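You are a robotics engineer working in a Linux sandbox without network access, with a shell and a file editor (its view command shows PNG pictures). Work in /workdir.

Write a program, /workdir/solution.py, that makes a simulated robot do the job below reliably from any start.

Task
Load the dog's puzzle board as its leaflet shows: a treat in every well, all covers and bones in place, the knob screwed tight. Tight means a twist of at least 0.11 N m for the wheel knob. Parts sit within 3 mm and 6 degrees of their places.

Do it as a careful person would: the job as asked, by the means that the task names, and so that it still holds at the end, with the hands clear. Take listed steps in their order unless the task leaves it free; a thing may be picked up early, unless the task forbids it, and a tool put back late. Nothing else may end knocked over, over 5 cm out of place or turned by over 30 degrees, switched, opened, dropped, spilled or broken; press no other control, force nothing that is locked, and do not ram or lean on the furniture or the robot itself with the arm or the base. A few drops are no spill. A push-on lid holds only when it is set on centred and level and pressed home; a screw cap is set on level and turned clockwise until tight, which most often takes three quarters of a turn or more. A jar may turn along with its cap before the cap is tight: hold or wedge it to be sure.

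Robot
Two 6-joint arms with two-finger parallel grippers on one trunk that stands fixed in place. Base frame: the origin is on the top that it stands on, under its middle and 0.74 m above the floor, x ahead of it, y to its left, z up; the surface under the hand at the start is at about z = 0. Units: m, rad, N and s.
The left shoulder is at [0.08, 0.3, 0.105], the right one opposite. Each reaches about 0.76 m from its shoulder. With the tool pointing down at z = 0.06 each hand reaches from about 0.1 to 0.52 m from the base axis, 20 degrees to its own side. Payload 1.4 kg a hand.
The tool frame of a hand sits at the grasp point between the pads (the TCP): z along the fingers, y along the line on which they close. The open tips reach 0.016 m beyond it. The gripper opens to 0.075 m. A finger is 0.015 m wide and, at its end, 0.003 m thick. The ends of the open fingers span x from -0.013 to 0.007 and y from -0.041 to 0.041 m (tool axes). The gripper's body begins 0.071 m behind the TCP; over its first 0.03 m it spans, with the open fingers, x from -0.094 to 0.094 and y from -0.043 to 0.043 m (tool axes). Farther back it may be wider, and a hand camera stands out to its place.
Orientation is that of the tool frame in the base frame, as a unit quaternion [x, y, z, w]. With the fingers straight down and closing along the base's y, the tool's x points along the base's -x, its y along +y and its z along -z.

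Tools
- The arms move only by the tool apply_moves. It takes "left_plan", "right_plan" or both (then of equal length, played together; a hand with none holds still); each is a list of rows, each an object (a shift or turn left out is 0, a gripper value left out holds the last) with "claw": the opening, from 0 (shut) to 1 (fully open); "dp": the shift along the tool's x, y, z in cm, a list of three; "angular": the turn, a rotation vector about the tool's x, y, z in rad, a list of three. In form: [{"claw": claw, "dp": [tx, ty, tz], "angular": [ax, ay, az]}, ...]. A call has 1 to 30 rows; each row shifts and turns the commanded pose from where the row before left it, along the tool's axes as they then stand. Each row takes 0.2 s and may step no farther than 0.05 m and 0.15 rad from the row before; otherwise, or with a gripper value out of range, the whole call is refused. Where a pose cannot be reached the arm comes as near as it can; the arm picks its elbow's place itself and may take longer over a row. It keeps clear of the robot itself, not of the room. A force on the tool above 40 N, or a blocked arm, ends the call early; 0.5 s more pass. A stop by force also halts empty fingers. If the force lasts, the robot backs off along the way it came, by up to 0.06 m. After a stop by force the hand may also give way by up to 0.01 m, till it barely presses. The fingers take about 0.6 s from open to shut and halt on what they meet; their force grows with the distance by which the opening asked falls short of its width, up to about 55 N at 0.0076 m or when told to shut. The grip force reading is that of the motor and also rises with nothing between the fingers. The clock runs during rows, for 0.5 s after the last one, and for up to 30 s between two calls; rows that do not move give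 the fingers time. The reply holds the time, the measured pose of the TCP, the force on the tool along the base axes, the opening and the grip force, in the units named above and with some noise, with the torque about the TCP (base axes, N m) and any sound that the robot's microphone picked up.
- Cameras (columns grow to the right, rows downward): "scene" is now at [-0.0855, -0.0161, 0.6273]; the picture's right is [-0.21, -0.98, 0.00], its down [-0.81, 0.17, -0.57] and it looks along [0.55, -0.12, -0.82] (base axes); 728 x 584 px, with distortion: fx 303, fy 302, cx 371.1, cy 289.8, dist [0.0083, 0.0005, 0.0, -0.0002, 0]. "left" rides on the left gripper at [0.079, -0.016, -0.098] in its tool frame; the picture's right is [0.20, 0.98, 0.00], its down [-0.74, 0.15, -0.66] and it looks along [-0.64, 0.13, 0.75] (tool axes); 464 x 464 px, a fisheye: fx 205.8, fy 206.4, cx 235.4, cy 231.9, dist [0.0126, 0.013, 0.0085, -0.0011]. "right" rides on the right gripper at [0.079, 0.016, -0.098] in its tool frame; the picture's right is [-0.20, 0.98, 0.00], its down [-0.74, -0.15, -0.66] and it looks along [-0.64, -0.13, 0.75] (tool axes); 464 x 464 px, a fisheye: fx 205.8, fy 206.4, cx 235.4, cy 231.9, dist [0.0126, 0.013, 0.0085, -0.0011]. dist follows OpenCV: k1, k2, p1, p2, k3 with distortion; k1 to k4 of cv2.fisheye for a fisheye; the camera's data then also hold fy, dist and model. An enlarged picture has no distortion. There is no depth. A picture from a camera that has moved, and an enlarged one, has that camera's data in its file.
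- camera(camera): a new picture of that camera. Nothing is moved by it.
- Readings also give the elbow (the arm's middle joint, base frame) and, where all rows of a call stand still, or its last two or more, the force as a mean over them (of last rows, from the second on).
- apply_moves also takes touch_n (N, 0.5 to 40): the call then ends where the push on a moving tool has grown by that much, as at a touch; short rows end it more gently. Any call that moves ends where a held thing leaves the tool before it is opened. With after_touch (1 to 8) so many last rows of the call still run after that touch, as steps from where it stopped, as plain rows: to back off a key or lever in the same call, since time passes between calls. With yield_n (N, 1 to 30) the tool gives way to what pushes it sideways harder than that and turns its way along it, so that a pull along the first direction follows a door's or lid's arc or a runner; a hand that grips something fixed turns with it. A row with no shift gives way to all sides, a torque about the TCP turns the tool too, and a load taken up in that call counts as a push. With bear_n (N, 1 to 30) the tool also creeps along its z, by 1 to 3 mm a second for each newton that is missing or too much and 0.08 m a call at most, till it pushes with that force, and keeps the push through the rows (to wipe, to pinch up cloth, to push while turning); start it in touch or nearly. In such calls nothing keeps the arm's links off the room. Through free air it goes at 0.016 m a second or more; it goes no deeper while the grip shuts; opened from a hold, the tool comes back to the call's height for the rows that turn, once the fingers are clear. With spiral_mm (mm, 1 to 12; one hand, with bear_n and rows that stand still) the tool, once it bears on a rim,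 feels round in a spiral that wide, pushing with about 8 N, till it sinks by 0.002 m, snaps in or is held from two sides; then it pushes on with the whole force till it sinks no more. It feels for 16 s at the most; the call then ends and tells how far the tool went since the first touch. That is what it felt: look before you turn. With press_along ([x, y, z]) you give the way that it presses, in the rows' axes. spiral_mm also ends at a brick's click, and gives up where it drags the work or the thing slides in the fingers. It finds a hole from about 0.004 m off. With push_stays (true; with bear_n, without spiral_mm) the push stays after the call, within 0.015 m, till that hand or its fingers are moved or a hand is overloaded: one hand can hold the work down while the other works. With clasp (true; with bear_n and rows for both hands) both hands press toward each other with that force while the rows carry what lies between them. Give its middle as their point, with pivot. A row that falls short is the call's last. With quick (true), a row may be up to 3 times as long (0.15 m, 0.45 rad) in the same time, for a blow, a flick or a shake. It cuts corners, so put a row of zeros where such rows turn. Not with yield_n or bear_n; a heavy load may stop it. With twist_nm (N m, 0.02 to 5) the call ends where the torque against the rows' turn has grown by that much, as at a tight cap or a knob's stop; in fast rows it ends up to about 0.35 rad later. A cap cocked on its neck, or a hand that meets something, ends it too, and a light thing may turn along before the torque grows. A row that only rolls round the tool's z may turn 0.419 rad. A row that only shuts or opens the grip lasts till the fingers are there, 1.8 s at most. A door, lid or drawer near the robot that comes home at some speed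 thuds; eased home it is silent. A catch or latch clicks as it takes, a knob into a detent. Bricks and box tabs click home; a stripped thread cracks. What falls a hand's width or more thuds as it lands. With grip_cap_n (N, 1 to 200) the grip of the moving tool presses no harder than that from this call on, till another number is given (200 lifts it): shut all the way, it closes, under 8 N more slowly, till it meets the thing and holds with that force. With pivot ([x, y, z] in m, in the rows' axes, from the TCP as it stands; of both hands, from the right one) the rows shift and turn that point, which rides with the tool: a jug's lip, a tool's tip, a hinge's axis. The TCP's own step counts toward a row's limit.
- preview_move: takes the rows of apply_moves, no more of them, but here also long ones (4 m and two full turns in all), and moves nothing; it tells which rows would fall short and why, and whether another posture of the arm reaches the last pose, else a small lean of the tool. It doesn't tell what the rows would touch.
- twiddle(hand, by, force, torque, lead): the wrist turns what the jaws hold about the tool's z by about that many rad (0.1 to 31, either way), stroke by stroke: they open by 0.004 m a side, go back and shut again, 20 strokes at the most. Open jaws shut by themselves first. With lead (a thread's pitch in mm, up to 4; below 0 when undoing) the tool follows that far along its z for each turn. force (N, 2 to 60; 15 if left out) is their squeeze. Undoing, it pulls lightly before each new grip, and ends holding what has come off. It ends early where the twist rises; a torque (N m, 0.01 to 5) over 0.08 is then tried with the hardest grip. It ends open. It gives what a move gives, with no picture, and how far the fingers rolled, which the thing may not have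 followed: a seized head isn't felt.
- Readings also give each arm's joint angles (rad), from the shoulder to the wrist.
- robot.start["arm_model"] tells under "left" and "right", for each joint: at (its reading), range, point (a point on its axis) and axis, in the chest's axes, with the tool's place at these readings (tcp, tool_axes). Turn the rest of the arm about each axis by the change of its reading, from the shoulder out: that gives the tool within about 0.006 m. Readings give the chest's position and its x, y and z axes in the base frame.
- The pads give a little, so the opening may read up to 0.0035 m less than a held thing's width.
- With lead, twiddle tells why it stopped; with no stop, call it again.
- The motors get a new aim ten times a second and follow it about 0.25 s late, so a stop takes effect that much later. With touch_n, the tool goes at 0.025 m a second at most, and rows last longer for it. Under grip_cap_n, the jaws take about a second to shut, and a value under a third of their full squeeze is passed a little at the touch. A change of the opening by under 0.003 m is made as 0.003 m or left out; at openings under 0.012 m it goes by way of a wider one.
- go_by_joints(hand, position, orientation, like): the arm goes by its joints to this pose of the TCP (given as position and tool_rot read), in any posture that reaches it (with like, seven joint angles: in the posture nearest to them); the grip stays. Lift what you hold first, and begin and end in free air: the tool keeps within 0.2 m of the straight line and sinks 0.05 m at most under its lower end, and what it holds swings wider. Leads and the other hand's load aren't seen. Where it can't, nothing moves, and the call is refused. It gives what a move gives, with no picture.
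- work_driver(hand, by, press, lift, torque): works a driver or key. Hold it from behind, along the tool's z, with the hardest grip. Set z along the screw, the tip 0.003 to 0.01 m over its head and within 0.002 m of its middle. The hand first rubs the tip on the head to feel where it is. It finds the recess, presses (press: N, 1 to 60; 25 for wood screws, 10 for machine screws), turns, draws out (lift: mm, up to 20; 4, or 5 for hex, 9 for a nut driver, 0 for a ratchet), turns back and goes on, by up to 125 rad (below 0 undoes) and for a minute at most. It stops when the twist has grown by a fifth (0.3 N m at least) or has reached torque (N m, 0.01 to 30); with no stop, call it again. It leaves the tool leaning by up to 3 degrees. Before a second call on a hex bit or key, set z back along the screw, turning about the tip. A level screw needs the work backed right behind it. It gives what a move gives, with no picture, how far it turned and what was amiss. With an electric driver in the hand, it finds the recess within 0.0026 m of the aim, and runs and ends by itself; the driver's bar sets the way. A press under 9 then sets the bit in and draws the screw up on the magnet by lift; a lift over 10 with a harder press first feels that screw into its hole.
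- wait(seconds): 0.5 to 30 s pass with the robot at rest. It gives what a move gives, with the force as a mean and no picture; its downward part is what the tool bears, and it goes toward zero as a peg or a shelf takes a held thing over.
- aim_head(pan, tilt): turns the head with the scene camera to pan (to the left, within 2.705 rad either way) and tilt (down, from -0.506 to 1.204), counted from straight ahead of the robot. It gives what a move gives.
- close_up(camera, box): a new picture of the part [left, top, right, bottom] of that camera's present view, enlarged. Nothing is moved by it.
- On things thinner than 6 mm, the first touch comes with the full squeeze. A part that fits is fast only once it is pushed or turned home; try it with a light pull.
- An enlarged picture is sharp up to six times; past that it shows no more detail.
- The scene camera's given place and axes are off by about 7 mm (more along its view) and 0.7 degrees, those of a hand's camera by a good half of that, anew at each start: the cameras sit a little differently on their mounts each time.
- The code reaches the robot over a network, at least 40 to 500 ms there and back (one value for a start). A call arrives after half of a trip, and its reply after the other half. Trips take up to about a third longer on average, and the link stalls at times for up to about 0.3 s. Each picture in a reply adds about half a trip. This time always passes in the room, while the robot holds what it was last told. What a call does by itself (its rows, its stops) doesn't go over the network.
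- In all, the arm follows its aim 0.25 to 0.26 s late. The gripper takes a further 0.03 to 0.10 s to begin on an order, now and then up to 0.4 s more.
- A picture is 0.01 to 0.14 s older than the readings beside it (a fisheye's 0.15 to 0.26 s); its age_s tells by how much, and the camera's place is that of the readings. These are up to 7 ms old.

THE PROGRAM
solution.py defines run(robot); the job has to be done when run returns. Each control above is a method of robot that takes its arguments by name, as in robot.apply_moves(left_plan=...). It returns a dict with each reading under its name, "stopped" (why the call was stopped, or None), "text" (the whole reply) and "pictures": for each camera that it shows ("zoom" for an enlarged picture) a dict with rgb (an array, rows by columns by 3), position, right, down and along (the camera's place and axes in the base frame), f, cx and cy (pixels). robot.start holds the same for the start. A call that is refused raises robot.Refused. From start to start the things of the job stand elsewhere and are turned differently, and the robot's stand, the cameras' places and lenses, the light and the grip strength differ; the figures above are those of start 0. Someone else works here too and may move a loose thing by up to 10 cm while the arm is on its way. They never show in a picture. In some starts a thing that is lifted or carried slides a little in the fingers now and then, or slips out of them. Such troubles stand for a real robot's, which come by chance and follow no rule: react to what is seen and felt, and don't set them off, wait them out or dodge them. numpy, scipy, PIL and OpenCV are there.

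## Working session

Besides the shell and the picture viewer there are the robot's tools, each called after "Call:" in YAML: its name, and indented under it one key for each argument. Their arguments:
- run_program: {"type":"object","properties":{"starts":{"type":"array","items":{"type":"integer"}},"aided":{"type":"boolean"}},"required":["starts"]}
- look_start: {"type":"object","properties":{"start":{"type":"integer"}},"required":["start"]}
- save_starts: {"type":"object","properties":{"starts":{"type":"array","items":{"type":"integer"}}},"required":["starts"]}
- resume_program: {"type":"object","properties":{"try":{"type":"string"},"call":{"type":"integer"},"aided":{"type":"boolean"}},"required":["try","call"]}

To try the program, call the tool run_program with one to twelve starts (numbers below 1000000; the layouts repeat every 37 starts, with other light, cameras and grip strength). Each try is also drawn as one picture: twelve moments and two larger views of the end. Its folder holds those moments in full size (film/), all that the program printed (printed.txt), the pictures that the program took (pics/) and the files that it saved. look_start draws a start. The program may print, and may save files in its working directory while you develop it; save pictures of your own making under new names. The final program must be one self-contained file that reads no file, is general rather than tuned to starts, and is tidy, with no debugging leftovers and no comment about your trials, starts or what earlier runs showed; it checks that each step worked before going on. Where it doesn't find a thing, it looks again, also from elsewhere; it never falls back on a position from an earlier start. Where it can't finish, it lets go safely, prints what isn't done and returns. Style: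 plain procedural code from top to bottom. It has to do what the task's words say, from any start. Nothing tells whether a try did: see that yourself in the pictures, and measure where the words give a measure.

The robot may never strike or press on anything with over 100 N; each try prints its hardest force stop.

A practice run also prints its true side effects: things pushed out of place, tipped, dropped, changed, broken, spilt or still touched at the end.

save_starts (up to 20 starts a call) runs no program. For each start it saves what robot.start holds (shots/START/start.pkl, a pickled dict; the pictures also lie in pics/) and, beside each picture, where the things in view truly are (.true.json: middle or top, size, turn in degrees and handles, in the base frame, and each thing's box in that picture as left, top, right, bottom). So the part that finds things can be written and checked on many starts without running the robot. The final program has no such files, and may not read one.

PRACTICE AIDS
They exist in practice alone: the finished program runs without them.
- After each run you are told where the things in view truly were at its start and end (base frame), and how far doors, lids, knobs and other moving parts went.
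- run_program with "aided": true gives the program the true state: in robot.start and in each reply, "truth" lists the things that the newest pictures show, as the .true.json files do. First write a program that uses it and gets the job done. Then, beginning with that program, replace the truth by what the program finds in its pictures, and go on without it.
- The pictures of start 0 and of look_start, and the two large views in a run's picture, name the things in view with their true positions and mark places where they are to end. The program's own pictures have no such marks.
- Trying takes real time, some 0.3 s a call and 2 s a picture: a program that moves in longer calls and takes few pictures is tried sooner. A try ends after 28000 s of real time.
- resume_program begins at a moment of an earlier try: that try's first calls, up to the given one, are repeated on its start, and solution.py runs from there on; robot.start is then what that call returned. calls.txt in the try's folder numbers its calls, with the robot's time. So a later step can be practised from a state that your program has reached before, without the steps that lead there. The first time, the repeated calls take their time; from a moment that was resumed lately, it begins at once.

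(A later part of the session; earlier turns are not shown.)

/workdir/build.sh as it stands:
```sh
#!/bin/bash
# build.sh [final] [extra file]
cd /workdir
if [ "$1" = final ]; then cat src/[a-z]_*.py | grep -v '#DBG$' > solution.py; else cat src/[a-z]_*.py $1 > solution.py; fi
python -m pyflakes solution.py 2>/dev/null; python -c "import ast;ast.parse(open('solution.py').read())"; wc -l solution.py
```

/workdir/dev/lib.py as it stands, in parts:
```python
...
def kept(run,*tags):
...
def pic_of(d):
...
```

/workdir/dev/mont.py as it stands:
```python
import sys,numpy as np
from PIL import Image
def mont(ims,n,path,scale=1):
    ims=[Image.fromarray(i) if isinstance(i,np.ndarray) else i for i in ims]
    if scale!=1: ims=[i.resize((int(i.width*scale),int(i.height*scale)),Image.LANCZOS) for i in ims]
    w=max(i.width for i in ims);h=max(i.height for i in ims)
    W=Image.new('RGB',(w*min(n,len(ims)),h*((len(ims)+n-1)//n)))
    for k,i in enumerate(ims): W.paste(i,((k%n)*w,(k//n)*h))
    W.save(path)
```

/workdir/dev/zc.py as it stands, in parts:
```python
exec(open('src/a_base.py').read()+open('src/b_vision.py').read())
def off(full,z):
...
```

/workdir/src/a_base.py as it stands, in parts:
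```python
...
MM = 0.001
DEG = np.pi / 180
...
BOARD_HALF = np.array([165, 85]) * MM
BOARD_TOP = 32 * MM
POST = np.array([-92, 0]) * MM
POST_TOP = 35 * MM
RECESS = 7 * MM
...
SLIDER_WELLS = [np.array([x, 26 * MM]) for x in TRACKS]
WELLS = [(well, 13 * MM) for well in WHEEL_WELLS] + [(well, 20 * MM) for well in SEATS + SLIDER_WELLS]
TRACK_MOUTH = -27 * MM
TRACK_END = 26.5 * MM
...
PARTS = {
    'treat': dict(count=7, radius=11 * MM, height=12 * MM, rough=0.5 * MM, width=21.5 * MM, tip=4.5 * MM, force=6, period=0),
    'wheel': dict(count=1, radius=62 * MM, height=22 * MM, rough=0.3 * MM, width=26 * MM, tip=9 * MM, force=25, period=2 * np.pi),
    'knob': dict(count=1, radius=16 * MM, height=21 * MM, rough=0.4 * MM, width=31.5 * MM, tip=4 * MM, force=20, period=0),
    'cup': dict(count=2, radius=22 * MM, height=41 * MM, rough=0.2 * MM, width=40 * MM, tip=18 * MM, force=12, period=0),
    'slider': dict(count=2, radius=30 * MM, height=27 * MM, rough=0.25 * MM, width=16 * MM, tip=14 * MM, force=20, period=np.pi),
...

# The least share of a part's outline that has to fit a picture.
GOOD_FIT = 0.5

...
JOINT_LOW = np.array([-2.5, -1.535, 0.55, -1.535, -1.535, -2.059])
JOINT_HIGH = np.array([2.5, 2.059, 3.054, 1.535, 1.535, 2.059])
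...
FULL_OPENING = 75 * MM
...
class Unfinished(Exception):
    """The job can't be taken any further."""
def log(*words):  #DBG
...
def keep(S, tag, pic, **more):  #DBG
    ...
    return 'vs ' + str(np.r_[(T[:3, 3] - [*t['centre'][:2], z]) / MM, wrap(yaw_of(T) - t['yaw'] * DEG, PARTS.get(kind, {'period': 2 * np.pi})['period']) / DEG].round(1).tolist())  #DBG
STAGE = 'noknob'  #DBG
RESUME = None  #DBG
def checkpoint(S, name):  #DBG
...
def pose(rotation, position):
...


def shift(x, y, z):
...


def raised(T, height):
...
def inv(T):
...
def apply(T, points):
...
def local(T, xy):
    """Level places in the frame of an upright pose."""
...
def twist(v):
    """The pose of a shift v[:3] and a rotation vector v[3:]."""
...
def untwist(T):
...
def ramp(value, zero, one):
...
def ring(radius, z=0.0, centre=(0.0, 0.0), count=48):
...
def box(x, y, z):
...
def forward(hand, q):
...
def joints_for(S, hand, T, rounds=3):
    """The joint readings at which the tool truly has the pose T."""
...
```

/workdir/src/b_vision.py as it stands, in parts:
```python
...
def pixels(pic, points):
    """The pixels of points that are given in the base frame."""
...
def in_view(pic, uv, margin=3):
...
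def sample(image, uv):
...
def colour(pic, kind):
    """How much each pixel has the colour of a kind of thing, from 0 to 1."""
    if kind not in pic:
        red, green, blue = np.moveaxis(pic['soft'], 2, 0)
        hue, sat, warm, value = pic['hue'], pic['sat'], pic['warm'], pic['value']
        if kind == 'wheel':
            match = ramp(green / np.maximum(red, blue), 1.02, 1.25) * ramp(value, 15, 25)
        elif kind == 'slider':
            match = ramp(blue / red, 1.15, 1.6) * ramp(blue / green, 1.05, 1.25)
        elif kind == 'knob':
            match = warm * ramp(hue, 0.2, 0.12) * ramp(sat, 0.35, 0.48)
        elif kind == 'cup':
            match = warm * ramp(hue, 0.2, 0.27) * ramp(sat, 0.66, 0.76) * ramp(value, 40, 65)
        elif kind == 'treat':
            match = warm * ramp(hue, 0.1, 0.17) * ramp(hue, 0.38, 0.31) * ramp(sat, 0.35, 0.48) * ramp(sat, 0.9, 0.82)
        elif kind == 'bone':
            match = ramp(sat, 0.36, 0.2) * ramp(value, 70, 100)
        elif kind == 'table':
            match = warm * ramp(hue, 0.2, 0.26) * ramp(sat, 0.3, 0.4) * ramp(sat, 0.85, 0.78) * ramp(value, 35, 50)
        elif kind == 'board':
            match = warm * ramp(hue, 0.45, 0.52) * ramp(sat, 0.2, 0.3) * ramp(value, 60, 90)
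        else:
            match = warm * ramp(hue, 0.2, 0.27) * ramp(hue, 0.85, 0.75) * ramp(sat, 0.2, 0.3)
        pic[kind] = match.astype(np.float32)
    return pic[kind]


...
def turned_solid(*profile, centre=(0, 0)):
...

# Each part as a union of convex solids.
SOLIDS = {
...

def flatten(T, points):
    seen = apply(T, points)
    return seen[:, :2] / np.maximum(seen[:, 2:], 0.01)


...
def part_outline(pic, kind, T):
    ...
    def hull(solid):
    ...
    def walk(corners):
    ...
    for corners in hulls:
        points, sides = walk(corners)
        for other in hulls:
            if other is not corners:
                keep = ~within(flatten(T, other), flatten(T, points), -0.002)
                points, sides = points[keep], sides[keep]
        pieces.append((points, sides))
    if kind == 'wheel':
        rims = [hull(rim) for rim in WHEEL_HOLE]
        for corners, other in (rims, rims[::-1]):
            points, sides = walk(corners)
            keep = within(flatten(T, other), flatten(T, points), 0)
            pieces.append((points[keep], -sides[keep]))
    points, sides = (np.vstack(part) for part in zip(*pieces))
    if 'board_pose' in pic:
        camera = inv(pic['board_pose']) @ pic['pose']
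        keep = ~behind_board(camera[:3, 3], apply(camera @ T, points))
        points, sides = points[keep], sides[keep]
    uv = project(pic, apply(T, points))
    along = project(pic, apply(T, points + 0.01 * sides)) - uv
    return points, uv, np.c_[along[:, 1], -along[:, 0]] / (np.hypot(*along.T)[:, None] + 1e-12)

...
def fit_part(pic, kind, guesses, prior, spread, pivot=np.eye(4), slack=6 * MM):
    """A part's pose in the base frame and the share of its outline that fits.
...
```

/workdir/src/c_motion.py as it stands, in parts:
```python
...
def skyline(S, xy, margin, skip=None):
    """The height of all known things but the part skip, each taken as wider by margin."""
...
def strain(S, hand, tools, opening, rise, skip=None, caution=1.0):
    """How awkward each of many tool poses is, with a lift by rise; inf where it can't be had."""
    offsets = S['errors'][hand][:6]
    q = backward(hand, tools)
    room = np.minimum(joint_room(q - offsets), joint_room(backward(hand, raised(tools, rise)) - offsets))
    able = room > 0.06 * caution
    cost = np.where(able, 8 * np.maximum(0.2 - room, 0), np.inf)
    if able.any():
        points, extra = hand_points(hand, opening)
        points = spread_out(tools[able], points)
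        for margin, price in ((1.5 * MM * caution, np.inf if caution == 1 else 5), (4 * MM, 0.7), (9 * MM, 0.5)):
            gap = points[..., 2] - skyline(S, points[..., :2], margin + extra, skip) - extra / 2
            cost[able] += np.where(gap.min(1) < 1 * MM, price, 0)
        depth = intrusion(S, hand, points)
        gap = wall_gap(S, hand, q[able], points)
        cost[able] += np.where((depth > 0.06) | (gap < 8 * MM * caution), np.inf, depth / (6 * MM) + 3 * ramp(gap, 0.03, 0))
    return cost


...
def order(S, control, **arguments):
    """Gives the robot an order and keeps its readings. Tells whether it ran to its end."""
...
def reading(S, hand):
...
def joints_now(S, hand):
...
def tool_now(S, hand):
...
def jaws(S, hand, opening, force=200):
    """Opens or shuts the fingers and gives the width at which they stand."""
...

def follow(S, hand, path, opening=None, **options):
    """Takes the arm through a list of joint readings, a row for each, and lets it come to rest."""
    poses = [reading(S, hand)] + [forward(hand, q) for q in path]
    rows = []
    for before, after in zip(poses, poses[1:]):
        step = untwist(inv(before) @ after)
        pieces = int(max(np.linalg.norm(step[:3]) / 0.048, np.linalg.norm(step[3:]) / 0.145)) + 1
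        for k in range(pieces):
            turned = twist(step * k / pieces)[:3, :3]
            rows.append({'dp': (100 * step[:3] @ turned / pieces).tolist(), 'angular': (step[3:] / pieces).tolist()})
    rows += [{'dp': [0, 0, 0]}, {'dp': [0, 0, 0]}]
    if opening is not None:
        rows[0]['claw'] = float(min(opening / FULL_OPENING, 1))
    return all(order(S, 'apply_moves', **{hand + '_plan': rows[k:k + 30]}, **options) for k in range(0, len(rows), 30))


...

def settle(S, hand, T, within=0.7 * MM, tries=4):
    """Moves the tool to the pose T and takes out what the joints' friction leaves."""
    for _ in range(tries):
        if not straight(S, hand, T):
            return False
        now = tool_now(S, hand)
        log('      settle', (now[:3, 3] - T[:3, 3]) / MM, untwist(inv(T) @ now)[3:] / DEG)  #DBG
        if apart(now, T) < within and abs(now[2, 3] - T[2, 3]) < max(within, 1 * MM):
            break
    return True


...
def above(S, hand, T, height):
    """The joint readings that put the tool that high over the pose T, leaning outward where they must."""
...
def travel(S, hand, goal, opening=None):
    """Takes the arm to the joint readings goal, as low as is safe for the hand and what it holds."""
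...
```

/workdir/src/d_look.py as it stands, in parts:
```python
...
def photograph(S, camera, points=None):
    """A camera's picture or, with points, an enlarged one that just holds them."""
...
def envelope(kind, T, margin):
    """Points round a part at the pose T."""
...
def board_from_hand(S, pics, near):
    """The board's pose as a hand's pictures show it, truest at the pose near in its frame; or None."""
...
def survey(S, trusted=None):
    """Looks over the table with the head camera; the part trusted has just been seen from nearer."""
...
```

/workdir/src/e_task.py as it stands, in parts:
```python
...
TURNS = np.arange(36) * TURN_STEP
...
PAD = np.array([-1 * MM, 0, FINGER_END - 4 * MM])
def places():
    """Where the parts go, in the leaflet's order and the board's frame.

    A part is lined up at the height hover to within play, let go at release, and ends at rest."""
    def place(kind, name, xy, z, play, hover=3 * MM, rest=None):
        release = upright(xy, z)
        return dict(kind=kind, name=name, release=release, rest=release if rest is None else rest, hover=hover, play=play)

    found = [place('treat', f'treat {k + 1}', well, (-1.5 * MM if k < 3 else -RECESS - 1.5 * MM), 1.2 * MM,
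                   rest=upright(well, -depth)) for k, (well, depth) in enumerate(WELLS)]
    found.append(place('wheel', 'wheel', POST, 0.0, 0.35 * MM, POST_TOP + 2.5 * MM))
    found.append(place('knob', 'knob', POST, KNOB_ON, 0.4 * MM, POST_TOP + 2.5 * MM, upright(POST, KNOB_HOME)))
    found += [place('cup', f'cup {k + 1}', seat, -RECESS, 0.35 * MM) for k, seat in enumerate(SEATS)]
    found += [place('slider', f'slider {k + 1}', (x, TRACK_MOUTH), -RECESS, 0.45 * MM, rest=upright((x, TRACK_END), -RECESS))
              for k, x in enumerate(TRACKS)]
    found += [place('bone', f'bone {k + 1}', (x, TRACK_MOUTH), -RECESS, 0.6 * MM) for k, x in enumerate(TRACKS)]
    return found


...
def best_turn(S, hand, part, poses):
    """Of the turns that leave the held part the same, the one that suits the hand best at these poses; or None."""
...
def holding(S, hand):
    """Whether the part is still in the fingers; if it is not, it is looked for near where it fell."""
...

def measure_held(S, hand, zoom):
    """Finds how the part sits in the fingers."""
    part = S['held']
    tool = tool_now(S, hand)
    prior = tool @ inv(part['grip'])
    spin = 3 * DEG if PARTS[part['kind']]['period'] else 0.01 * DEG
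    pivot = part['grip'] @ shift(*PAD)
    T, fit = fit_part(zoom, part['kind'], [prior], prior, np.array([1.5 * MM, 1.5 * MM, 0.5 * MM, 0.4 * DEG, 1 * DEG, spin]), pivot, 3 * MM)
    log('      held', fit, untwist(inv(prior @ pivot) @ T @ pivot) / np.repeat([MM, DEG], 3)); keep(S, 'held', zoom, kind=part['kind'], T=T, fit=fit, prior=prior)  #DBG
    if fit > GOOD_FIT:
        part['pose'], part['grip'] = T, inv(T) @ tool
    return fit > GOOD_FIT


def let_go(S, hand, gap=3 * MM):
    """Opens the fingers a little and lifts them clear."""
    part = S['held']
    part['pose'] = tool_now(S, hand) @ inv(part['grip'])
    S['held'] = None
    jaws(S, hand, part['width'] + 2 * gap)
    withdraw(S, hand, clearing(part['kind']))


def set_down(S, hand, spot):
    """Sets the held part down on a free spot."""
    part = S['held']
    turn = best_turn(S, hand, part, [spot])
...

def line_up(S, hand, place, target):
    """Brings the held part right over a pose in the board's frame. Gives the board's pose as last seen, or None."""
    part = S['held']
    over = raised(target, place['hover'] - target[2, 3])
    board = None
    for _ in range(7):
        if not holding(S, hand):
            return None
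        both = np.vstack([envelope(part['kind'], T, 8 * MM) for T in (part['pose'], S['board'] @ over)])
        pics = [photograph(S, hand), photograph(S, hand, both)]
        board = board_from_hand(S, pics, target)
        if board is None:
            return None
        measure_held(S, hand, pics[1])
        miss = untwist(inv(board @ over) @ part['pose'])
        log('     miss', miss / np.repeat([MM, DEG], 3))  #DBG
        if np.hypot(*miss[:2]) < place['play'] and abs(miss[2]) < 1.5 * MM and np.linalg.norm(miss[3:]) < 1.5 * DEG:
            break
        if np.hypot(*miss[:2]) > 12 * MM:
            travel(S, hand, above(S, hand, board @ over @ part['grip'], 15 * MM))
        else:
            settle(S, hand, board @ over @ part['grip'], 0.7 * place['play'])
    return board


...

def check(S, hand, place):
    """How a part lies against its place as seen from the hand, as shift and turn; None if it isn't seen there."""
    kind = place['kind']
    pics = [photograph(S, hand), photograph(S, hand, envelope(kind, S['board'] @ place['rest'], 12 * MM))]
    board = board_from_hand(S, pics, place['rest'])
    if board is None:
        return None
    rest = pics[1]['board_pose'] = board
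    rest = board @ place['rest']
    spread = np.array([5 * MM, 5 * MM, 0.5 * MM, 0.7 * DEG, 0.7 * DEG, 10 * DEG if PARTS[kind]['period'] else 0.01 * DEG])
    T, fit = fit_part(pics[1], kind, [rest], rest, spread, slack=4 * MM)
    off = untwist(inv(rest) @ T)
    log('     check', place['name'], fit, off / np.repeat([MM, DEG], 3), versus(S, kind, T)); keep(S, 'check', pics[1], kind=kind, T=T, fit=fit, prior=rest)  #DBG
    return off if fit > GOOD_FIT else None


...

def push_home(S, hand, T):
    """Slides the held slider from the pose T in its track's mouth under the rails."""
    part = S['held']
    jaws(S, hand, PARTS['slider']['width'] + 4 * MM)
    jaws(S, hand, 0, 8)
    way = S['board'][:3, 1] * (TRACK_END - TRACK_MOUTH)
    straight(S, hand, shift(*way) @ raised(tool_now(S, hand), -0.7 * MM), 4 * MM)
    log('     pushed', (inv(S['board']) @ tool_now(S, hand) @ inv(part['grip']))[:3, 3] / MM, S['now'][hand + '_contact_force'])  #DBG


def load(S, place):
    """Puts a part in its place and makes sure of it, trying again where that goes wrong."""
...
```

View /workdir/pics/show.png

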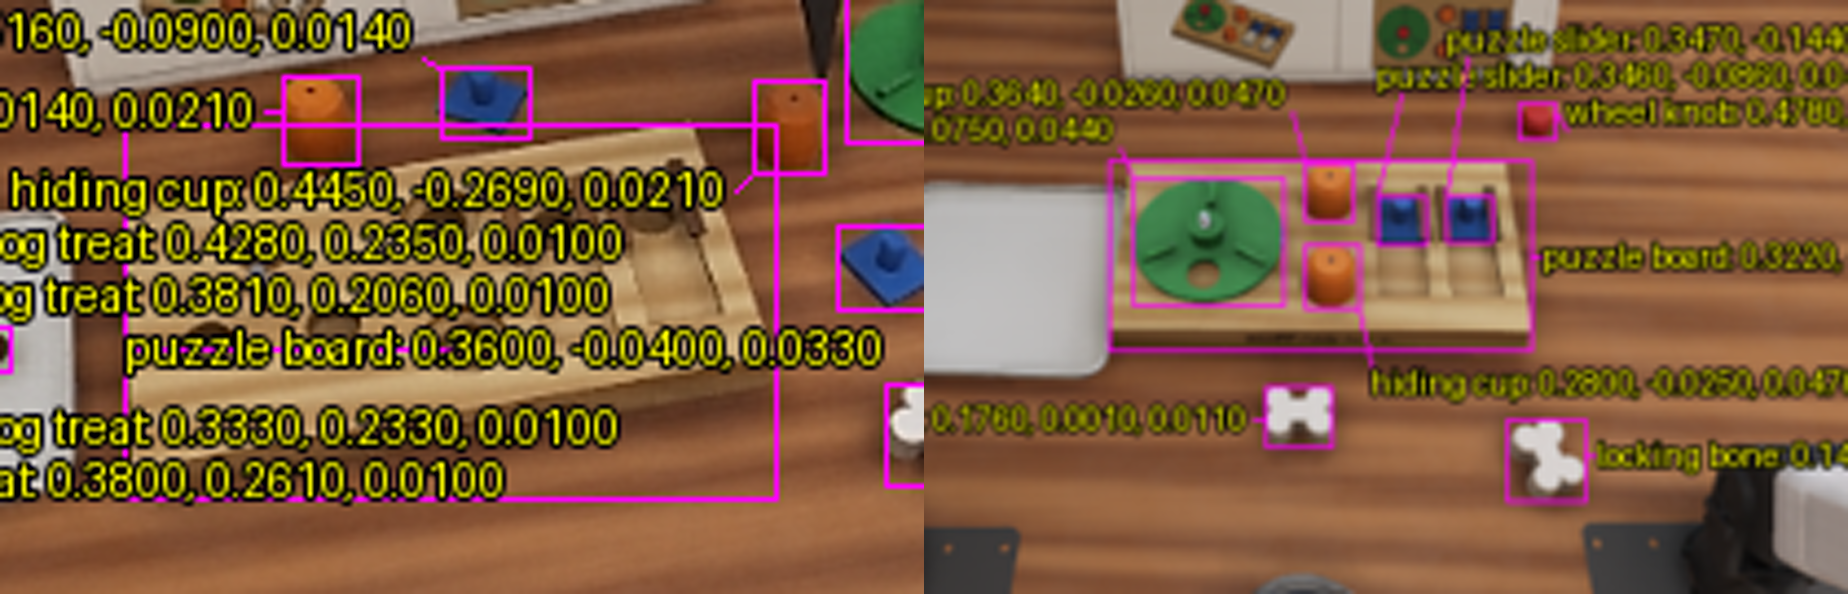

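```bash
cd /workdir && cat dev/shape3.py dev/lib.py dev/show.py dev/brief.sh; ls dev runs
```

```text
# fit part shapes from (spot, near) pairs
import sys; sys.path.insert(0,'/workdir/dev')
from lib import *
def plate(x,y,z,b): return np.vstack([box((-x,x),(-y+b,y-b),(b,z-b)),box((-x+b,x-b),(-y,y),(b,z-b)),box((-x+b,x-b),(-y+b,y-b),(0,z))])*MM
models={
 'treat':([10.5,10.8,2,9,8.7],lambda p:[turned_solid((p[0],0),(p[1],p[2]),(p[1],p[3]),(p[4],12))],[2,.3,2,2,2]),
 'knob':([15.8,15.8,1,14,12],lambda p:[turned_solid((p[0],0),(p[1],p[2]),(p[1],p[3]),(p[4],21))],[2,1,2,5,5]),
 'cup':([22,6.7,18,35,13.3],lambda p:[turned_solid((p[0],0),(p[0],p[1]),(p[2],p[3]),(p[4],41))],[.3,5,5,5,5]),
 'slider':([5.5,20,23,8,26,7,.8],lambda p:[plate(p[1],p[2],p[0],p[6]),turned_solid((p[3],5),(p[3],p[4]),(p[5],27))],[1,.1,.1,1,1,1,1]),
 'bone':([10.5,9,20.8,9.3,8.2,15,21.5,10.5],lambda p:[turned_solid((p[7],0),(p[0],1),(p[0],p[2]),(p[3],22),centre=(x,y)) for x in (-p[1],p[1]) for y in (-p[5],p[5])]+[box((-p[4],p[4]),(-15,15),(0,p[6]))*MM],[1,1,1,1,1,1,1,1]),
 'wheel':([5,14,38,62,1],lambda p:[turned_solid((p[3],p[4]),(p[3],p[0]))],[3,1,1,.1,2]),
}
def sd(hullpts,x):
    c=hullpts[cv2.convexHull(np.float32(hullpts),returnPoints=False)[:,0]]
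    s=np.roll(c,-1,0)-c; s/=np.hypot(*s.T)[:,None]+1e-12; t=x[:,None]-c[None]
    return -(s[:,0]*t[...,1]-s[:,1]*t[...,0]).min(1)
kind=sys.argv[1]; p0,make,sig=models[kind]; p=np.array(p0,float)
pairs=[]; Z0=float(os.environ.get('Z0',-0.4))+(4 if kind=='treat' else 0)
for run in sys.argv[2:]:
    D=[d for d in kept(run,'spot','near') if d['kind']==kind]
    for a,b in zip(D,D[1:]):
        if a['tag']=='spot' and b['tag']=='near' and b['n']-a['n']<=2 and b['T'][2,3]<0.02: pairs.append([[pic_of(a),pic_of(b)],b['T']])
pairs=pairs[::max(1,len(pairs)//12)][:16]; n=len(p); print(len(pairs))
for it in range(3):
    SOLIDS[kind]=make(p)
    if kind=='wheel': WHEEL_HOLE[:]=[ring(p[1]*MM,z,(0,-p[2]*MM)) for z in (p[4]*MM,p[0]*MM)]
    obs=[[(part_edges(pic,kind,inv(pic['pose'])@P,[10,6,5][it])[1][::2]-[pic['cx'],pic['cy']])/pic['f'] for pic in pics] for pics,P in pairs]
    m=6
    def one(x,k):
        pics,P=pairs[k]; sol=make(x[:n]); v=x[n+m*k:n+m*k+m]; r=[]
        Q=upright(P[:2,3]+v[:2]*MM,P[2,3]+v[2]*MM,yaw_of(P)+v[3]*DEG)
        for j,pic in enumerate(pics):
            T=shift(*(np.r_[v[4:6],0]*MM*j))@inv(pic['pose'])@Q
            d=np.min([sd(flatten(T,s),obs[k][j]) for s in sol],0)
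            if kind=='wheel':
                h=np.max([sd(flatten(T,ring(x[1]*MM,z,(0,-x[2]*MM))),obs[k][j]) for z in (x[4]*MM,x[0]*MM)],0); d=np.where(abs(h)<abs(d),h,d)
            r.append(d*np.linalg.norm(T[:3,3])*1000)
        return np.concatenate(r+[v[3:4]*.01,v[4:6]*2.0]+[np.full(30,(Q[2,3]/MM-Z0)*.08)])
    def res(x): return np.concatenate([(x[:n]-p0)/sig*.3]+[one(x,k) for k in range(len(pairs))])
    x0=np.r_[p,np.zeros(m*len(pairs))]
    sp=np.zeros((len(res(x0)),len(x0))); sp[:,:n]=1; at=n
    for k in range(len(pairs)): l=len(one(x0,k)); sp[at:at+l,n+m*k:n+m*k+m]=1; at+=l
    o=least_squares(res,x0,loss='soft_l1',f_scale=.2,max_nfev=30,jac_sparsity=sp)
    p=o.x[:n]
    for k,pr in enumerate(pairs): v=o.x[n+m*k:n+m*k+m]; P=pr[1]; pr[1]=upright(P[:2,3]+v[:2]*MM,P[2,3]+v[2]*MM,yaw_of(P)+v[3]*DEG)
    print(kind,p,'mad',np.median(abs(o.fun)).round(3),[float(round(v[1][2,3]*1000,1)) for v in pairs])
SOLIDS[kind]=make(p)
mont([draw(pic,kind,P) for pics,P in pairs[:4] for pic in pics],4,f'/workdir/pics/shape_{kind}.png')
import sys,glob; sys.path.insert(0,'/workdir/dev')
exec(''.join(open(f).read() for f in sorted(glob.glob('/workdir/src/[a-z]_*.py'))))
from mont import mont
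np.set_printoptions(linewidth=220,suppress=True,precision=2)
def log(*w): pass
def keep(*a,**k): pass
def kept(run,*tags):
    out=[]
    with open(f'/workdir/runs/{run}/kept.pkl','rb') as f:
        while True:
            try: d=pickle.load(f)
            except EOFError: return out
            if not tags or d['tag'] in tags: d['run']=run; out.append(d)
def pic_of(d):
    raw=dict(d['raw']); raw['rgb']=cv2.imdecode(raw['rgb'],1); p=develop(raw,d['gains'],d['pose'],d.get('near_fingers') or ())
    if d.get('board_pose') is not None: p['board_pose']=d['board_pose']
    return p
def dots(im,uv,c):
    for u in uv: cv2.circle(im,tuple(int(round(x)) for x in u),0,c,1)
def draw(pic,kind,P,reach=3,text=''):
    im=np.clip(pic['rgb'],0,255).astype(np.uint8).copy(); T=inv(pic['pose'])@P
    _,uv,n=part_outline(pic,kind,T); pts,seen,n,w=part_edges(pic,kind,T,reach)
    dots(im,uv,(0,255,255)); dots(im,seen,(255,255,0)); cv2.putText(im,text,(5,20),0,.6,(255,255,255),2)
    return im
def drawb(pic,T,text=''):
    im=np.clip(pic['rgb'],0,255).astype(np.uint8).copy()
    if T is not None: dots(im,board_outline(pic,T)[1],(0,255,255)); dots(im,board_edges(pic,T,2)[1],(255,0,0))
    cv2.putText(im,text,(5,20),0,.6,(255,255,255),2); return im
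import zlib
def state(run,n): return pickle.loads(zlib.decompress(open(f'/workdir/runs/{run}/states/{n}','rb').read()))
# show.py run tag[,tag] [kind] [first] [count]
import sys; sys.path.insert(0,'/workdir/dev')
from lib import *
run=sys.argv[1]; tags=sys.argv[2].split(','); kind=sys.argv[3] if len(sys.argv)>3 else 'any'
first=int(sys.argv[4]) if len(sys.argv)>4 else 0; count=int(sys.argv[5]) if len(sys.argv)>5 else 12
ims=[]
for d in [d for d in kept(run,*tags) if d['n']>=first and (kind=='any' or d.get('kind')==kind)][:count]:
    p=pic_of(d)
    if 'kind' in d: ims.append(draw(p,d['kind'],d['T'],3,f"{d['tag']} {d['n']} {d['fit']:.2f}"))
    else: ims.append(drawb(p,d.get('board'),f"{d['tag']} {d['n']}"))
ims=[cv2.resize(im,(464,464*im.shape[0]//im.shape[1])) for im in ims]
cols=4 if len(ims)>6 else 3
H=max(im.shape[0] for im in ims); out=np.zeros((H*((len(ims)+cols-1)//cols),464*cols,3),np.uint8)
for k,im in enumerate(ims): out[H*(k//cols):H*(k//cols)+im.shape[0],464*(k%cols):464*(k%cols+1)]=im
cv2.imwrite('/workdir/pics/show.png',out[...,::-1]); print(len(ims))
#!/bin/bash
# brief.sh run from-pattern [lines]
sed -n "/^$2/,\$p" /workdir/runs/$1/log.txt | grep -v "settle\|      miss\|\[ spot\|\[ near\|\[ held\|\[ check\|      board [0-9]\|spot .* scene" | cut -c1-${4:-140} | head -${3:-100}
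dev:
ba.py
brief.sh
chk.py
col.py
exp2.py
exp3.py
exp4.py
exp5.py
exp6.py
fing.py
fr.py
fr2.py
hz.py
kfit.py
kfit2.py
kin.py
leaf.py
lib.py
mont.py
offplan.py
offsurvey.py
rect.py
shape.py
shape2.py
shape3.py
show.py
t1.py
top.py
vis0.py
wall.py
zc.py

runs:
002_start0
003_start0
004_start0
004_start1
004_start8
005_start0
006_start0
006_start4
006_start7
007_start0
007_start1
007_start12
007_start4
007_start7
007_start8
008_start0
008_start1
008_start2
009_start0
009_start1
009_start11
009_start2
010_start0
010_start1
010_start10
011_start0
011_start10
```

```bash
cd /workdir && ls runs/009_start1 runs/009_start1/* | head -60; grep -v settle runs/009_start1/log.txt | sed -n '1,400p' | cut -c1-200 | awk '/^wheel/{p=1} p' | head -150
```

```text
runs/009_start1/calls.txt
runs/009_start1/film.png
runs/009_start1/kept.pkl
runs/009_start1/log.txt
runs/009_start1/printed.txt
runs/009_start1/solution.py

runs/009_start1:
calls.txt
film
film.png
kept.pkl
log.txt
pics
printed.txt
solution.py
states

runs/009_start1/film:
00_0s.png
01_32s.png
02_114s.png
03_162s.png
04_253s.png
05_392s.png
06_601s.png
07_740s.png
08_914s.png
09_1126s.png
10_1416s.png
11_1574s.png

runs/009_start1/pics:
000_left.json
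000_left.png
000_right.json
000_right.png
000_scene.json
000_scene.png
005_scene.json
005_scene.png
006_scene.json
006_scene.png
007_zoom.json
007_zoom.png
008_scene.json
008_scene.png
009_zoom.json
009_zoom.png
010_zoom.json
010_zoom.png
011_zoom.json
011_zoom.png
012_zoom.json
012_zoom.png
013_zoom.json
013_zoom.png
014_zoom.json
014_zoom.png
015_zoom.json
wheel time 385.2 call 312
  plan right 0.23 tilt 0.0 from [ 469.7  -413.27    3.54] via False
    travel right risk 0.0 height 0.09 in 0.0
      miss [-3.49 -0.24  3.81] [-0.29 -1.55  1.82 -0.6  -0.43 -0.27]
    spot wheel right [ 463.7  -419.27] 0.0 fit 0.93 vs [-1.1, -1.4, 1.6, -0.1]
    near look 0.92 [ 0.15  0.85 -0.01] vs [-0.9, -0.6, 1.6, 0.1]
    gripped 27.0 20.3 True
    travel right risk 0.0 height 0.06 in 0.5
      miss [-1.52 -0.9   3.4 ] [ 0.1  -0.24 -0.4   0.69 -0.03  0.18]
      board 481 494 [-0.87 -0.76 -0.01  0.19  0.17 -0.03]
      held 0.87 [ 1.57  0.01 -0.01  0.2  -0.48 -1.77]
     miss [ 1.8   0.81 18.44 -0.68  0.1   1.72]
      board 446 454 [-0.77 -0.98  0.28  0.18  0.19  0.18]
      held 0.89 [ 0.07 -0.03 -0.03 -0.   -0.13 -0.15]
     miss [ 0.5   1.09  2.21 -0.07  0.12  0.09]
      board 433 444 [ 0.82  0.85  0.32  0.16  0.22 -0.2 ]
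      held 0.86 [ 0.01 -0.01  0.03 -0.05 -0.06 -0.23]
     miss [-0.15 -1.11 -0.07 -0.   -0.06  0.28]
      board 437 447 [ 0.21  0.52  0.23  0.13  0.23 -0.09]
      held 0.88 [ 0.01 -0.01 -0.04  0.02  0.03  0.16]
     miss [-0.24 -0.53  0.87  0.07  0.05  0.11]
      board 443 454 [-0.21 -0.37  0.47  0.16  0.24  0.03]
      held 0.87 [-0.01  0.02  0.06  0.   -0.05  0.13]
     miss [ 1.52  0.6  -1.3  -0.51 -0.22  0.05]
      board 439 451 [-0.19 -0.44  0.02  0.1   0.13  0.09]
      held 0.89 [ 0.01 -0.04 -0.01 -0.01  0.03  0.06]
     miss [ 0.7  -0.61  0.13 -0.28 -0.04  0.03]
      board 437 448 [0.18 0.31 0.17 0.18 0.16 0.03]
      held 0.89 [ 0.    0.02 -0.02  0.02 -0.04  0.06]
     miss [ 0.08 -0.37  0.4  -0.16  0.05 -0.07]
     sunk [-0.64  0.6   6.31] [0.0, 0.6, -0.1]
   STUCK wheel
      board 437 451 [ 0.08  0.17  0.23  0.18  0.22 -0.1 ]
      held 0.87 [ 0.01  0.01  0.03  0.   -0.17 -0.93]
     miss [ 0.3   0.17 -2.69 -0.22 -0.    1.09]
      board 438 451 [-0.98 -1.1  -0.1   0.2   0.2   0.23]
      held 0.88 [ 0.16  0.02  0.55  0.14 -0.67  0.3 ]
     miss [ 0.66  0.91 -0.75 -0.61  0.29 -0.49]
      board 434 445 [ 0.17  0.13  0.56  0.22  0.17 -0.05]
      held 0.06 [ 0.84 -0.14  0.05 -0.14 -0.28  3.44]
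        [ held 176 ]
     miss [-0.27 -0.23 -1.48 -0.2   0.01 -0.08]
      board 436 445 [ 0.59  0.92  0.31  0.21  0.23 -0.21]
      held 0.06 [ 0.26  0.42  0.04 -0.08 -0.09  4.17]
        [ held 178 ]
     miss [-1.14 -0.09  0.87  0.18  0.25  0.02]
      board 440 450 [ 0.45  0.25  0.38  0.14  0.16 -0.  ]
      held 0.05 [ 1.   -0.46  0.16  0.04  0.4   2.93]
        [ held 180 ]
     miss [ 0.39 -0.85 -0.67 -0.12  0.03  0.02]
      board 444 454 [ 0.12 -0.02  0.11  0.18  0.14 -0.01]
      held 0.07 [ 0.28  0.35  0.04 -0.12 -0.12  4.15]
        [ held 182 ]
     miss [-0.06  1.13  2.41 -0.06  0.04  0.03]
      board 441 455 [-0.96 -0.95  0.25  0.23  0.21  0.17]
      held 0.07 [ 0.36  0.36  0.   -0.15 -0.39  3.98]
        [ held 184 ]
     miss [ 0.55  0.73 -0.85 -0.12 -0.15 -0.14]
     sunk [ 0.01  0.84 17.28] [0.0, 1.9, 5.7]
   STUCK wheel
      board 445 457 [ 0.56  0.37 -0.02  0.16  0.15  0.01]
      held 0.04 [ 1.78 -1.1   0.08  0.04 -0.04  2.93]
        [ held 186 ]
     miss [ -0.83   0.07 -12.01  -0.46  -0.5    0.3 ]
      board 435 446 [-0.2   0.11  0.39  0.13  0.26 -0.14]
      held 0.06 [ 0.3   0.33  0.03 -0.09 -0.11  4.13]
        [ held 188 ]
     miss [-0.14 -0.24  0.   -0.07  0.27 -0.12]
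     sunk [-0.19  0.11  3.52] [-0.5, 0.4, 0.6]
   STUCK wheel
      board 441 455 [ 0.03 -0.31  0.35  0.16  0.12  0.14]
      held 0.07 [ 0.34  0.37 -0.03 -0.16 -0.43  3.91]
        [ held 190 ]
     miss [ 1.07 -0.53 -0.63 -0.17 -0.16 -0.04]
      board 441 452 [-0.15 -0.1   0.11  0.2   0.14 -0.05]
      held 0.07 [ 0.38  0.43  0.05 -0.17 -0.49  4.12]
        [ held 192 ]
     miss [-0.36  0.15  2.29  0.14 -0.11  0.02]
      board 435 447 [ 0.35  0.69  0.25  0.15  0.17 -0.02]
      held 0.07 [ 0.33  0.38 -0.04 -0.16 -0.49  4.1 ]
        [ held 194 ]
     miss [-0.12 -0.78  0.55 -0.02  0.11  0.16]
      board 442 453 [-0.38 -0.16  0.2   0.24  0.19  0.07]
      held 0.05 [ 0.32  0.42 -0.02 -0.13 -0.36  3.96]
        [ held 196 ]
     miss [ 0.76  0.22 -1.19 -0.13 -0.13  0.08]
      board 437 452 [-0.51 -0.81  0.12  0.23  0.24  0.08]
      held 0.05 [ 0.7  -0.05  0.05 -0.08 -0.35  3.9 ]
        [ held 198 ]
     miss [ 0.37  0.2  -1.62 -0.01 -0.19 -0.  ]
      board 437 448 [ 0.48  0.72 -0.03  0.25  0.19 -0.08]
      held 0.07 [ 0.63  0.16 -0.02 -0.14 -0.64  3.68]
        [ held 200 ]
     miss [-0.62 -1.01  0.82  0.    0.07  0.08]
      board 442 453 [-0.68 -0.74  0.02  0.27  0.36  0.14]
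      held 0.07 [ 0.38  0.22  0.01 -0.05 -0.21  4.02]
        [ held 202 ]
     miss [-0.63  0.3   0.05  0.1  -0.11 -0.16]
     sunk [0.14 0.37 3.09] [-0.5, -1.0, -0.4]
   STUCK wheel
      board 430 440 [ 1.25  0.95  0.01  0.14  0.16 -0.21]
      held 0.06 [ 0.35  0.43  0.07 -0.14 -0.3   3.92]
        [ held 204 ]
     miss [-2.95 -0.08  2.85  0.04  0.46  0.28]
      board 436 447 [ 0.21  0.36  0.61  0.23  0.24 -0.14]
      held 0.07 [ 0.3   0.36 -0.03 -0.06 -0.32  3.97]
        [ held 206 ]
     miss [-0.37 -0.57 -0.9  -0.1  -0.06  0.07]
      board 444 458 [-0.39 -0.49 -0.01  0.17  0.27  0.04]
      held 0.06 [ 0.36  0.46  0.05 -0.13 -0.42  4.  ]
        [ held 208 ]
     miss [ 0.8  -0.17  2.34 -0.15  0.04  0.03]
      board 437 449 [-0.23 -0.14  0.42  0.18  0.17  0.23]
      held 0.06 [ 0.37  0.13  0.03 -0.12 -0.21  4.27]
        [ held 210 ]
     miss [ 0.36  0.14 -1.12 -0.04  0.12 -0.2 ]
      board 443 454 [-0.54 -0.5   0.15  0.23  0.24  0.05]
      held 0.05 [ 0.34  0.38  0.07 -0.02 -0.1   3.69]
```

```bash
cd /workdir && python - <<'E'
import re
def sub(f,a,b,n=1):
    s=open(f).read(); assert s.count(a)>=1,(f,a); open(f,'w').write(s.replace(a,b) if n==0 else s.replace(a,b,n))
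A='src/a_base.py';B='src/b_vision.py'
sub(A,'BOARD_TOP = 32','BOARD_TOP = 33'); sub(A,'POST_TOP = 35','POST_TOP = 34')
sub(A,'(well, 13 * MM)','(well, 14 * MM)'); sub(A,'(well, 20 * MM)','(well, 21 * MM)')
s=open(B).read()
i=s.index('# Each part as a union'); j=s.index('def flatten')
s=s[:i]+'''def bevelled_plate(x, y, z):
    return np.vstack([box((-x, x), (1 - y, y - 1), (1, z - 1)), box((1 - x, x - 1), (-y, y), (1, z - 1)),
                      box((1 - x, x - 1), (1 - y, y - 1), (0, z))]) * MM


# Each part as a union of convex solids; of the wheel only its bright upper face counts.
SOLIDS = {
    'treat': [turned_solid((10.4, 0), (10.85, 1.5), (10.85, 9.7), (8.5, 12))],
    'wheel': [turned_solid((62, 5.7))],
    'knob': [turned_solid((15.8, 0), (15.8, 14), (12, 21))],
    'cup': [turned_solid((22.1, 0), (22.1, 7.1), (18.15, 35.1), (13.5, 41))],
    'slider': [bevelled_plate(20, 22.9, 5.6), turned_solid((7.9, 5), (7.9, 23), (6.2, 27))],
    'bone': [turned_solid((10.1, 0), (10.5, 1), (10.5, 19.9), (8.6, 22), centre=(x, y))
             for x in (-9, 9) for y in (-15.2, 15.2)] + [box((-8.7, 8.7), (-15, 15), (0, 20.5)) * MM],
}
WHEEL_HOLE = ring(14 * MM, 5.7 * MM, (0, -38 * MM))


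'''+s[j:]
a=s.index("        rims = [hull(rim)"); b=s.index("    points, sides = (np.vstack(part)")
s=s[:a]+"""        points, sides = walk(hull(WHEEL_HOLE))
        pieces.append((points, -sides))
"""+s[b:]
open(B,'w').write(s)
E
cat > dev/wcol.py <<'E'
import sys; sys.path.insert(0,'/workdir/dev')
from lib import *
ims=[]
for run in ['009_start0','009_start1','009_start11','009_start2','008_start0','007_start7','007_start12','007_start8']:
    D=[d for d in kept(run,'spot','near','held') if d['kind']=='wheel' and d['fit']>.5]
    for d in D[:1]+D[-2:-1]+[d for d in D if d['tag']=='near'][:1]:
        p=pic_of(d); T=d['T']
        top=np.vstack([ring(r*MM,5.7*MM) for r in (56,58)]); uv=pixels(p,apply(T,top)); ok=in_view(p,uv); c=sample(p['soft'],uv[ok][:,None])[:,0]
        side=ring(62*MM,2*MM); e=inv(T)@p['pose']; vis=((e[:3,3]-side)*ring(1)).sum(1)>0.05; uv=pixels(p,apply(T,side[vis])); ok=in_view(p,uv)
        c2=sample(p['soft'],uv[ok][:,None])[:,0] if ok.any() else np.ones((1,3))
        f=lambda c:(np.percentile(c[:,2]/c[:,0],[10,50]).round(2),np.percentile(c[:,1]/c[:,0],[10,50]).round(2),np.median(c[:,1]).round())
        print(run,d['tag'],*f(c),'|',*f(c2))
E
python dev/wcol.py; for r in runs/*; do python - $r <<'E'
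import sys; sys.path.insert(0,'/workdir/dev')
from lib import *
try: print(sys.argv[1],[(d['tag'],d['n'],d['raw'].get('model'),round(d['fit'],2)) for d in kept(sys.argv[1][5:],'spot','near') if d['kind']=='knob'][-2:])
except Exception as e: pass
E
done
```

```text
009_start0 spot [1.16 1.19] [2.23 2.32] 144.0 | [0.42 0.57] [0.9  1.58] 56.0
009_start0 spot [1.16 1.19] [2.23 2.32] 144.0 | [0.42 0.57] [0.9  1.58] 56.0
009_start1 spot [1.11 1.14] [1.96 2.01] 158.0 | [0.44 0.55] [0.93 1.53] 50.0
009_start1 held [0.95 1.03] [1.03 2.04] 112.0 | [1. 1.] [1. 1.] 1.0
009_start1 near [0.87 1.13] [1.37 1.96] 132.0 | [1. 1.] [1. 1.] 1.0
009_start11 spot [1.   1.05] [1.97 2.1 ] 159.0 | [0.35 0.52] [0.71 1.44] 61.0
009_start11 held [0.8  0.96] [0.89 1.54] 97.0 | [1. 1.] [1. 1.] 1.0
009_start11 near [0.89 0.96] [1.02 1.56] 131.0 | [1. 1.] [1. 1.] 1.0
009_start2 spot [1.1 1.2] [2.05 2.12] 130.0 | [0.38 0.52] [0.79 1.42] 45.0
009_start2 spot [1.1 1.2] [2.05 2.12] 130.0 | [0.38 0.52] [0.79 1.42] 45.0
008_start0 spot [1.16 1.19] [2.23 2.32] 144.0 | [0.4  0.57] [0.89 1.54] 56.0
008_start0 spot [1.16 1.19] [2.23 2.32] 144.0 | [0.4  0.57] [0.89 1.54] 56.0
runs/007_start0 [('spot', 43, None, 0.98)]
runs/007_start1 []
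runs/007_start12 []
runs/007_start4 [('spot', 39, None, 0.97)]
runs/007_start7 []
runs/007_start8 []
runs/008_start0 [('spot', 12, None, 0.98), ('spot', 57, None, 0.99)]
runs/008_start1 [('spot', 12, None, 0.96), ('spot', 56, None, 0.86)]
runs/008_start2 [('spot', 56, None, 0.75), ('spot', 76, None, 0.78)]
runs/009_start0 [('spot', 12, None, 1.0), ('spot', 57, None, 1.0)]
runs/009_start1 [('spot', 56, None, 0.83), ('spot', 492, None, 0.83)]
runs/009_start11 [('spot', 164, None, 0.84), ('spot', 329, None, 0.84)]
runs/009_start2 [('spot', 12, None, 0.9), ('spot', 56, None, 0.76)]
```

```bash
cd /workdir && cat > dev/ed.py <<'E'
A,B,C,D,E_=['/workdir/src/'+n for n in ('a_base.py','b_vision.py','c_motion.py','d_look.py','e_task.py')]
def sub(f,a,b,n=1):
    s=open(f).read(); assert s.count(a)>=1,(f,a)
    if n==1: assert s.count(a)==1,('many',f,a)
    open(f,'w').write(s.replace(a,b))
def between(f,a,b,new):
    s=open(f).read(); i=s.index(a); j=s.index(b,i+1) if b else len(s); open(f,'w').write(s[:i]+new+s[j:])
E
python - <<'E'
import sys; sys.path.insert(0,'dev')
from ed import *
sub(B,"match = ramp(green / np.maximum(red, blue), 1.02, 1.25) * ramp(value, 15, 25)","match = ramp(green / np.maximum(red, blue), 1.02, 1.25) * ramp(blue / red, 0.6, 0.85) * ramp(value, 15, 25)")
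between(C,"        for margin, price in ((1.5","        depth = intrusion","""        for margin, price in ((1.5 * MM * caution, 5), (4 * MM, 0.7), (9 * MM, 0.5)):
            gap = (points[..., 2] - skyline(S, points[..., :2], margin + extra, skip) - extra / 2).min(1)
            cost[able] += price * np.clip((2 * MM - gap) / (2 * MM), 0, 1 if price < 1 else 5)
            if price > 1 and caution == 1:
                cost[able] += np.where(gap < 0.5 * MM, np.inf, 0)
""")
between(C,"def follow(","def settle(",'''def follow(S, hand, path, opening=None, aim=None, **options):
    """Takes the arm through a list of joint readings, a row for each, and lets it come to rest.

    aim is the posture that the arm was last told to take, if something has kept it from there."""
    poses = [reading(S, hand) if aim is None else forward(hand, aim)] + [forward(hand, q) for q in path]
    rows = []
    for before, after in zip(poses, poses[1:]):
        step = untwist(inv(before) @ after)
        pieces = int(max(np.linalg.norm(step[:3]) / 0.048, np.linalg.norm(step[3:]) / 0.145)) + 1
        for k in range(pieces):
            turned = twist(step * k / pieces)[:3, :3]
            rows.append({'dp': (100 * step[:3] @ turned / pieces).tolist(), 'angular': (step[3:] / pieces).tolist()})
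    rows += [{'dp': [0, 0, 0]}, {'dp': [0, 0, 0]}]
    if opening is not None:
        rows[0]['claw'] = float(min(opening / FULL_OPENING, 1))
    return all(order(S, 'apply_moves', **{hand + '_plan': rows[k:k + 30]}, **options) for k in range(0, len(rows), 30))


def lines(S, hand, corners, pace):
    """Joint readings, pace apart, that take the tool in straight lines through a list of poses."""
    path = []
    for start, end in zip([tool_now(S, hand)] + corners, corners):
        step = untwist(inv(start) @ end)
        count = int(max(np.linalg.norm(step[:3]) / pace, np.linalg.norm(step[3:]) / 0.1)) + 1
        path += [joints_for(S, hand, start @ twist(step * (k + 1) / count)) for k in range(count)]
    return list(np.clip(path, JOINT_LOW, JOINT_HIGH))


def straight(S, hand, T, pace=10 * MM, **options):
    return follow(S, hand, lines(S, hand, [T], pace), **options)


def press(S, hand, corners, pace=2.5 * MM):
    """Aims the tool at poses that it may be kept from, then eases off where it has got to."""
    path = lines(S, hand, corners, pace)
    if follow(S, hand, path):
        log('      pressed', (tool_now(S, hand)[:3, 3] - corners[-1][:3, 3]) / MM, S['now'][hand + '_contact_force'])  #DBG
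        follow(S, hand, [joints_now(S, hand)], aim=path[-1])


''')
sub(E_,"(-1.5 * MM if k < 3 else -RECESS - 1.5 * MM), 1.2 * MM","(0 if k < 3 else -RECESS) - 1 * MM, 1.2 * MM")
between(E_,"def measure_held(","def let_go(",'''def measure_held(S, hand, zoom):
    """Finds how the part sits in the fingers. Tells whether it was seen there."""
    part = S['held']
    kind, tool = part['kind'], tool_now(S, hand)
    prior = tool @ inv(part['grip'])
    pivot = part['grip'] @ shift(*PAD)
    spin = 3 * DEG if PARTS[kind]['period'] else 0.01 * DEG
    spread = np.array([1.5 * MM, 1.5 * MM, 0.5 * MM, 0.4 * DEG, 1 * DEG, spin])
    T, fit = fit_part(zoom, kind, [prior], prior, spread, pivot, 3 * MM)
    if fit < CLOSE_FIT:
        for slid in np.array([0, 3, 6, -3]) * MM:
            for swung in np.array([0, 5, -5, 10, -10, 16, -16]) * DEG:
                guess = prior @ pivot @ twist([0, 0, slid, 0, swung, 0]) @ inv(pivot)
                other, other_fit = fit_part(zoom, kind, [guess], guess, spread * [2, 1, 3, 1, 3, 1], pivot, 4 * MM)
                if other_fit > fit + 0.1:
                    T, fit = other, other_fit
            if fit > CLOSE_FIT:
                break
        log('      held search')  #DBG
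    log('      held', fit, untwist(inv(prior @ pivot) @ T @ pivot) / np.repeat([MM, DEG], 3)); keep(S, 'held', zoom, kind=kind, T=T, fit=fit, prior=prior)  #DBG
    if fit > GOOD_FIT:
        part['pose'], part['grip'] = T, inv(T) @ tool
    return fit > GOOD_FIT


''')
sub(A,"# The least share of a part's outline that has to fit a picture.\nGOOD_FIT = 0.5","# The share of a part's outline that has to fit a picture, and the share that leaves no doubt.\nGOOD_FIT = 0.5\nCLOSE_FIT = 0.7")
between(E_,"def line_up(","def check(",'''def sight(S, hand, target):
    """Measures board and held part in one view. Gives the board's pose and how the part lies against target in it."""
    part = S['held']
    both = np.vstack([envelope(part['kind'], T, 8 * MM) for T in (part['pose'], S['board'] @ target)])
    pics = [photograph(S, hand), photograph(S, hand, both)]
    board = board_from_hand(S, pics, target)
    if board is None:
        return None, None
    pics[1]['board_pose'] = board
    measure_held(S, hand, pics[1])
    miss = untwist(inv(board @ target) @ part['pose'])
    log('     miss', miss / np.repeat([MM, DEG], 3))  #DBG
    return board, miss


def line_up(S, hand, over, play):
    """Brings the held part to a pose in the board's frame. Gives the board's pose as last seen, or None."""
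    part = S['held']
    board = None
    for look in range(8):
        if not holding(S, hand):
            return None
        board, miss = sight(S, hand, over)
        if board is None:
            return None
        aside = np.hypot(*miss[:2])
        if aside < play * (1 + look / 5) and abs(miss[2]) < 2.5 * MM and np.linalg.norm(miss[3:]) < 1.5 * DEG:
            break
        if aside > 12 * MM:
            travel(S, hand, above(S, hand, board @ over @ part['grip'], 15 * MM))
        else:
            settle(S, hand, board @ over @ part['grip'], play)
    return board


def sink(S, hand, board, target, enough):
    """Pushes the held part lightly down to a pose in the board's frame, and wiggles it if it stays on a rim.

    Tells whether it is seen to be level and less than enough above that pose."""
    part = S['held']
    for wiggle in (0, 1.5 * MM, 3 * MM):
        deep = raised(board @ target, -4 * MM) @ part['grip']
        around = [shift(*point) @ deep for point in ring(wiggle, count=8)] if wiggle else []
        press(S, hand, [deep] + around + around[:1] + [deep])
        if not holding(S, hand):
            return False
        board, miss = sight(S, hand, target)
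        if board is None or not holding(S, hand):
            return False
        if miss[2] < 3 * MM and np.linalg.norm(miss[3:]) < 4 * DEG:
            return True
    return miss[2] < enough


def fit_in(S, hand, place):
    """Carries the held part to its place and lowers it in. Gives the pose that it then has, or None."""
    part = S['held']
    kind = part['kind']
    for _ in range(6):
        poses = [place['release']]
        if kind == 'slider':
            poses.append(place['rest'])
        if kind == 'knob':
            poses += [turned(place['release'], -turn) for turn in TURNS[1:7]]
        turn = best_turn(S, hand, part, [S['board'] @ T for T in poses])
        if turn is None:
            return None
        target = turned(place['release'], turn)
        over = raised(target, place['hover'] - target[2, 3])
        miss = untwist(inv(S['board'] @ over) @ part['pose'])
        if np.hypot(*miss[:2]) > 10 * MM or abs(miss[5]) > 5 * DEG:
            travel(S, hand, above(S, hand, S['board'] @ over @ part['grip'], 15 * MM))
        board = line_up(S, hand, over, place['play'])
        if not holding(S, hand):
            return None
        if board is None:
            survey(S)
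            part['pose'] = tool_now(S, hand) @ inv(part['grip'])
            continue
        if kind == 'knob' and STAGE == 'knob': checkpoint(S, 'overpost'); raise Unfinished('stage')  #DBG
        if kind == 'treat':
            settle(S, hand, board @ target @ part['grip'], 1.5 * MM, 3)
            return board @ target if holding(S, hand) else None
        if sink(S, hand, board, target, POST_TOP - 8 * MM if kind == 'wheel' else 0):
            return board @ target
        log('   STUCK', place['name'])  #DBG
        if not holding(S, hand):
            return None
        straight(S, hand, raised(board @ over, 3 * MM) @ part['grip'])
    return None


''')
between(E_,"def push_home(","def load(",'''def push_home(S, hand):
    """Slides the held slider from its track's mouth under the rails, as far as it goes."""
    part = S['held']
    jaws(S, hand, PARTS['slider']['width'] + 4 * MM)
    jaws(S, hand, 0, 8)
    for _ in range(3):
        tool = tool_now(S, hand)
        left = TRACK_END - local(S['board'], (tool @ inv(part['grip']))[:2, 3])[1]
        log('     to push', left / MM)  #DBG
        if left > 1 * MM:
            press(S, hand, [shift(*S['board'][:3, 1] * (left + 3 * MM)) @ raised(tool, -0.7 * MM)], 4 * MM)


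''')
sub(E_,"push_home(S, hand, T)","push_home(S, hand)")
sub(E_,"    rest = pics[1]['board_pose'] = board\n","    pics[1]['board_pose'] = board\n")
sub(A,"STAGE = 'noknob'","STAGE = 'knob'")
E
./build.sh
```

```text
1751 solution.py
```

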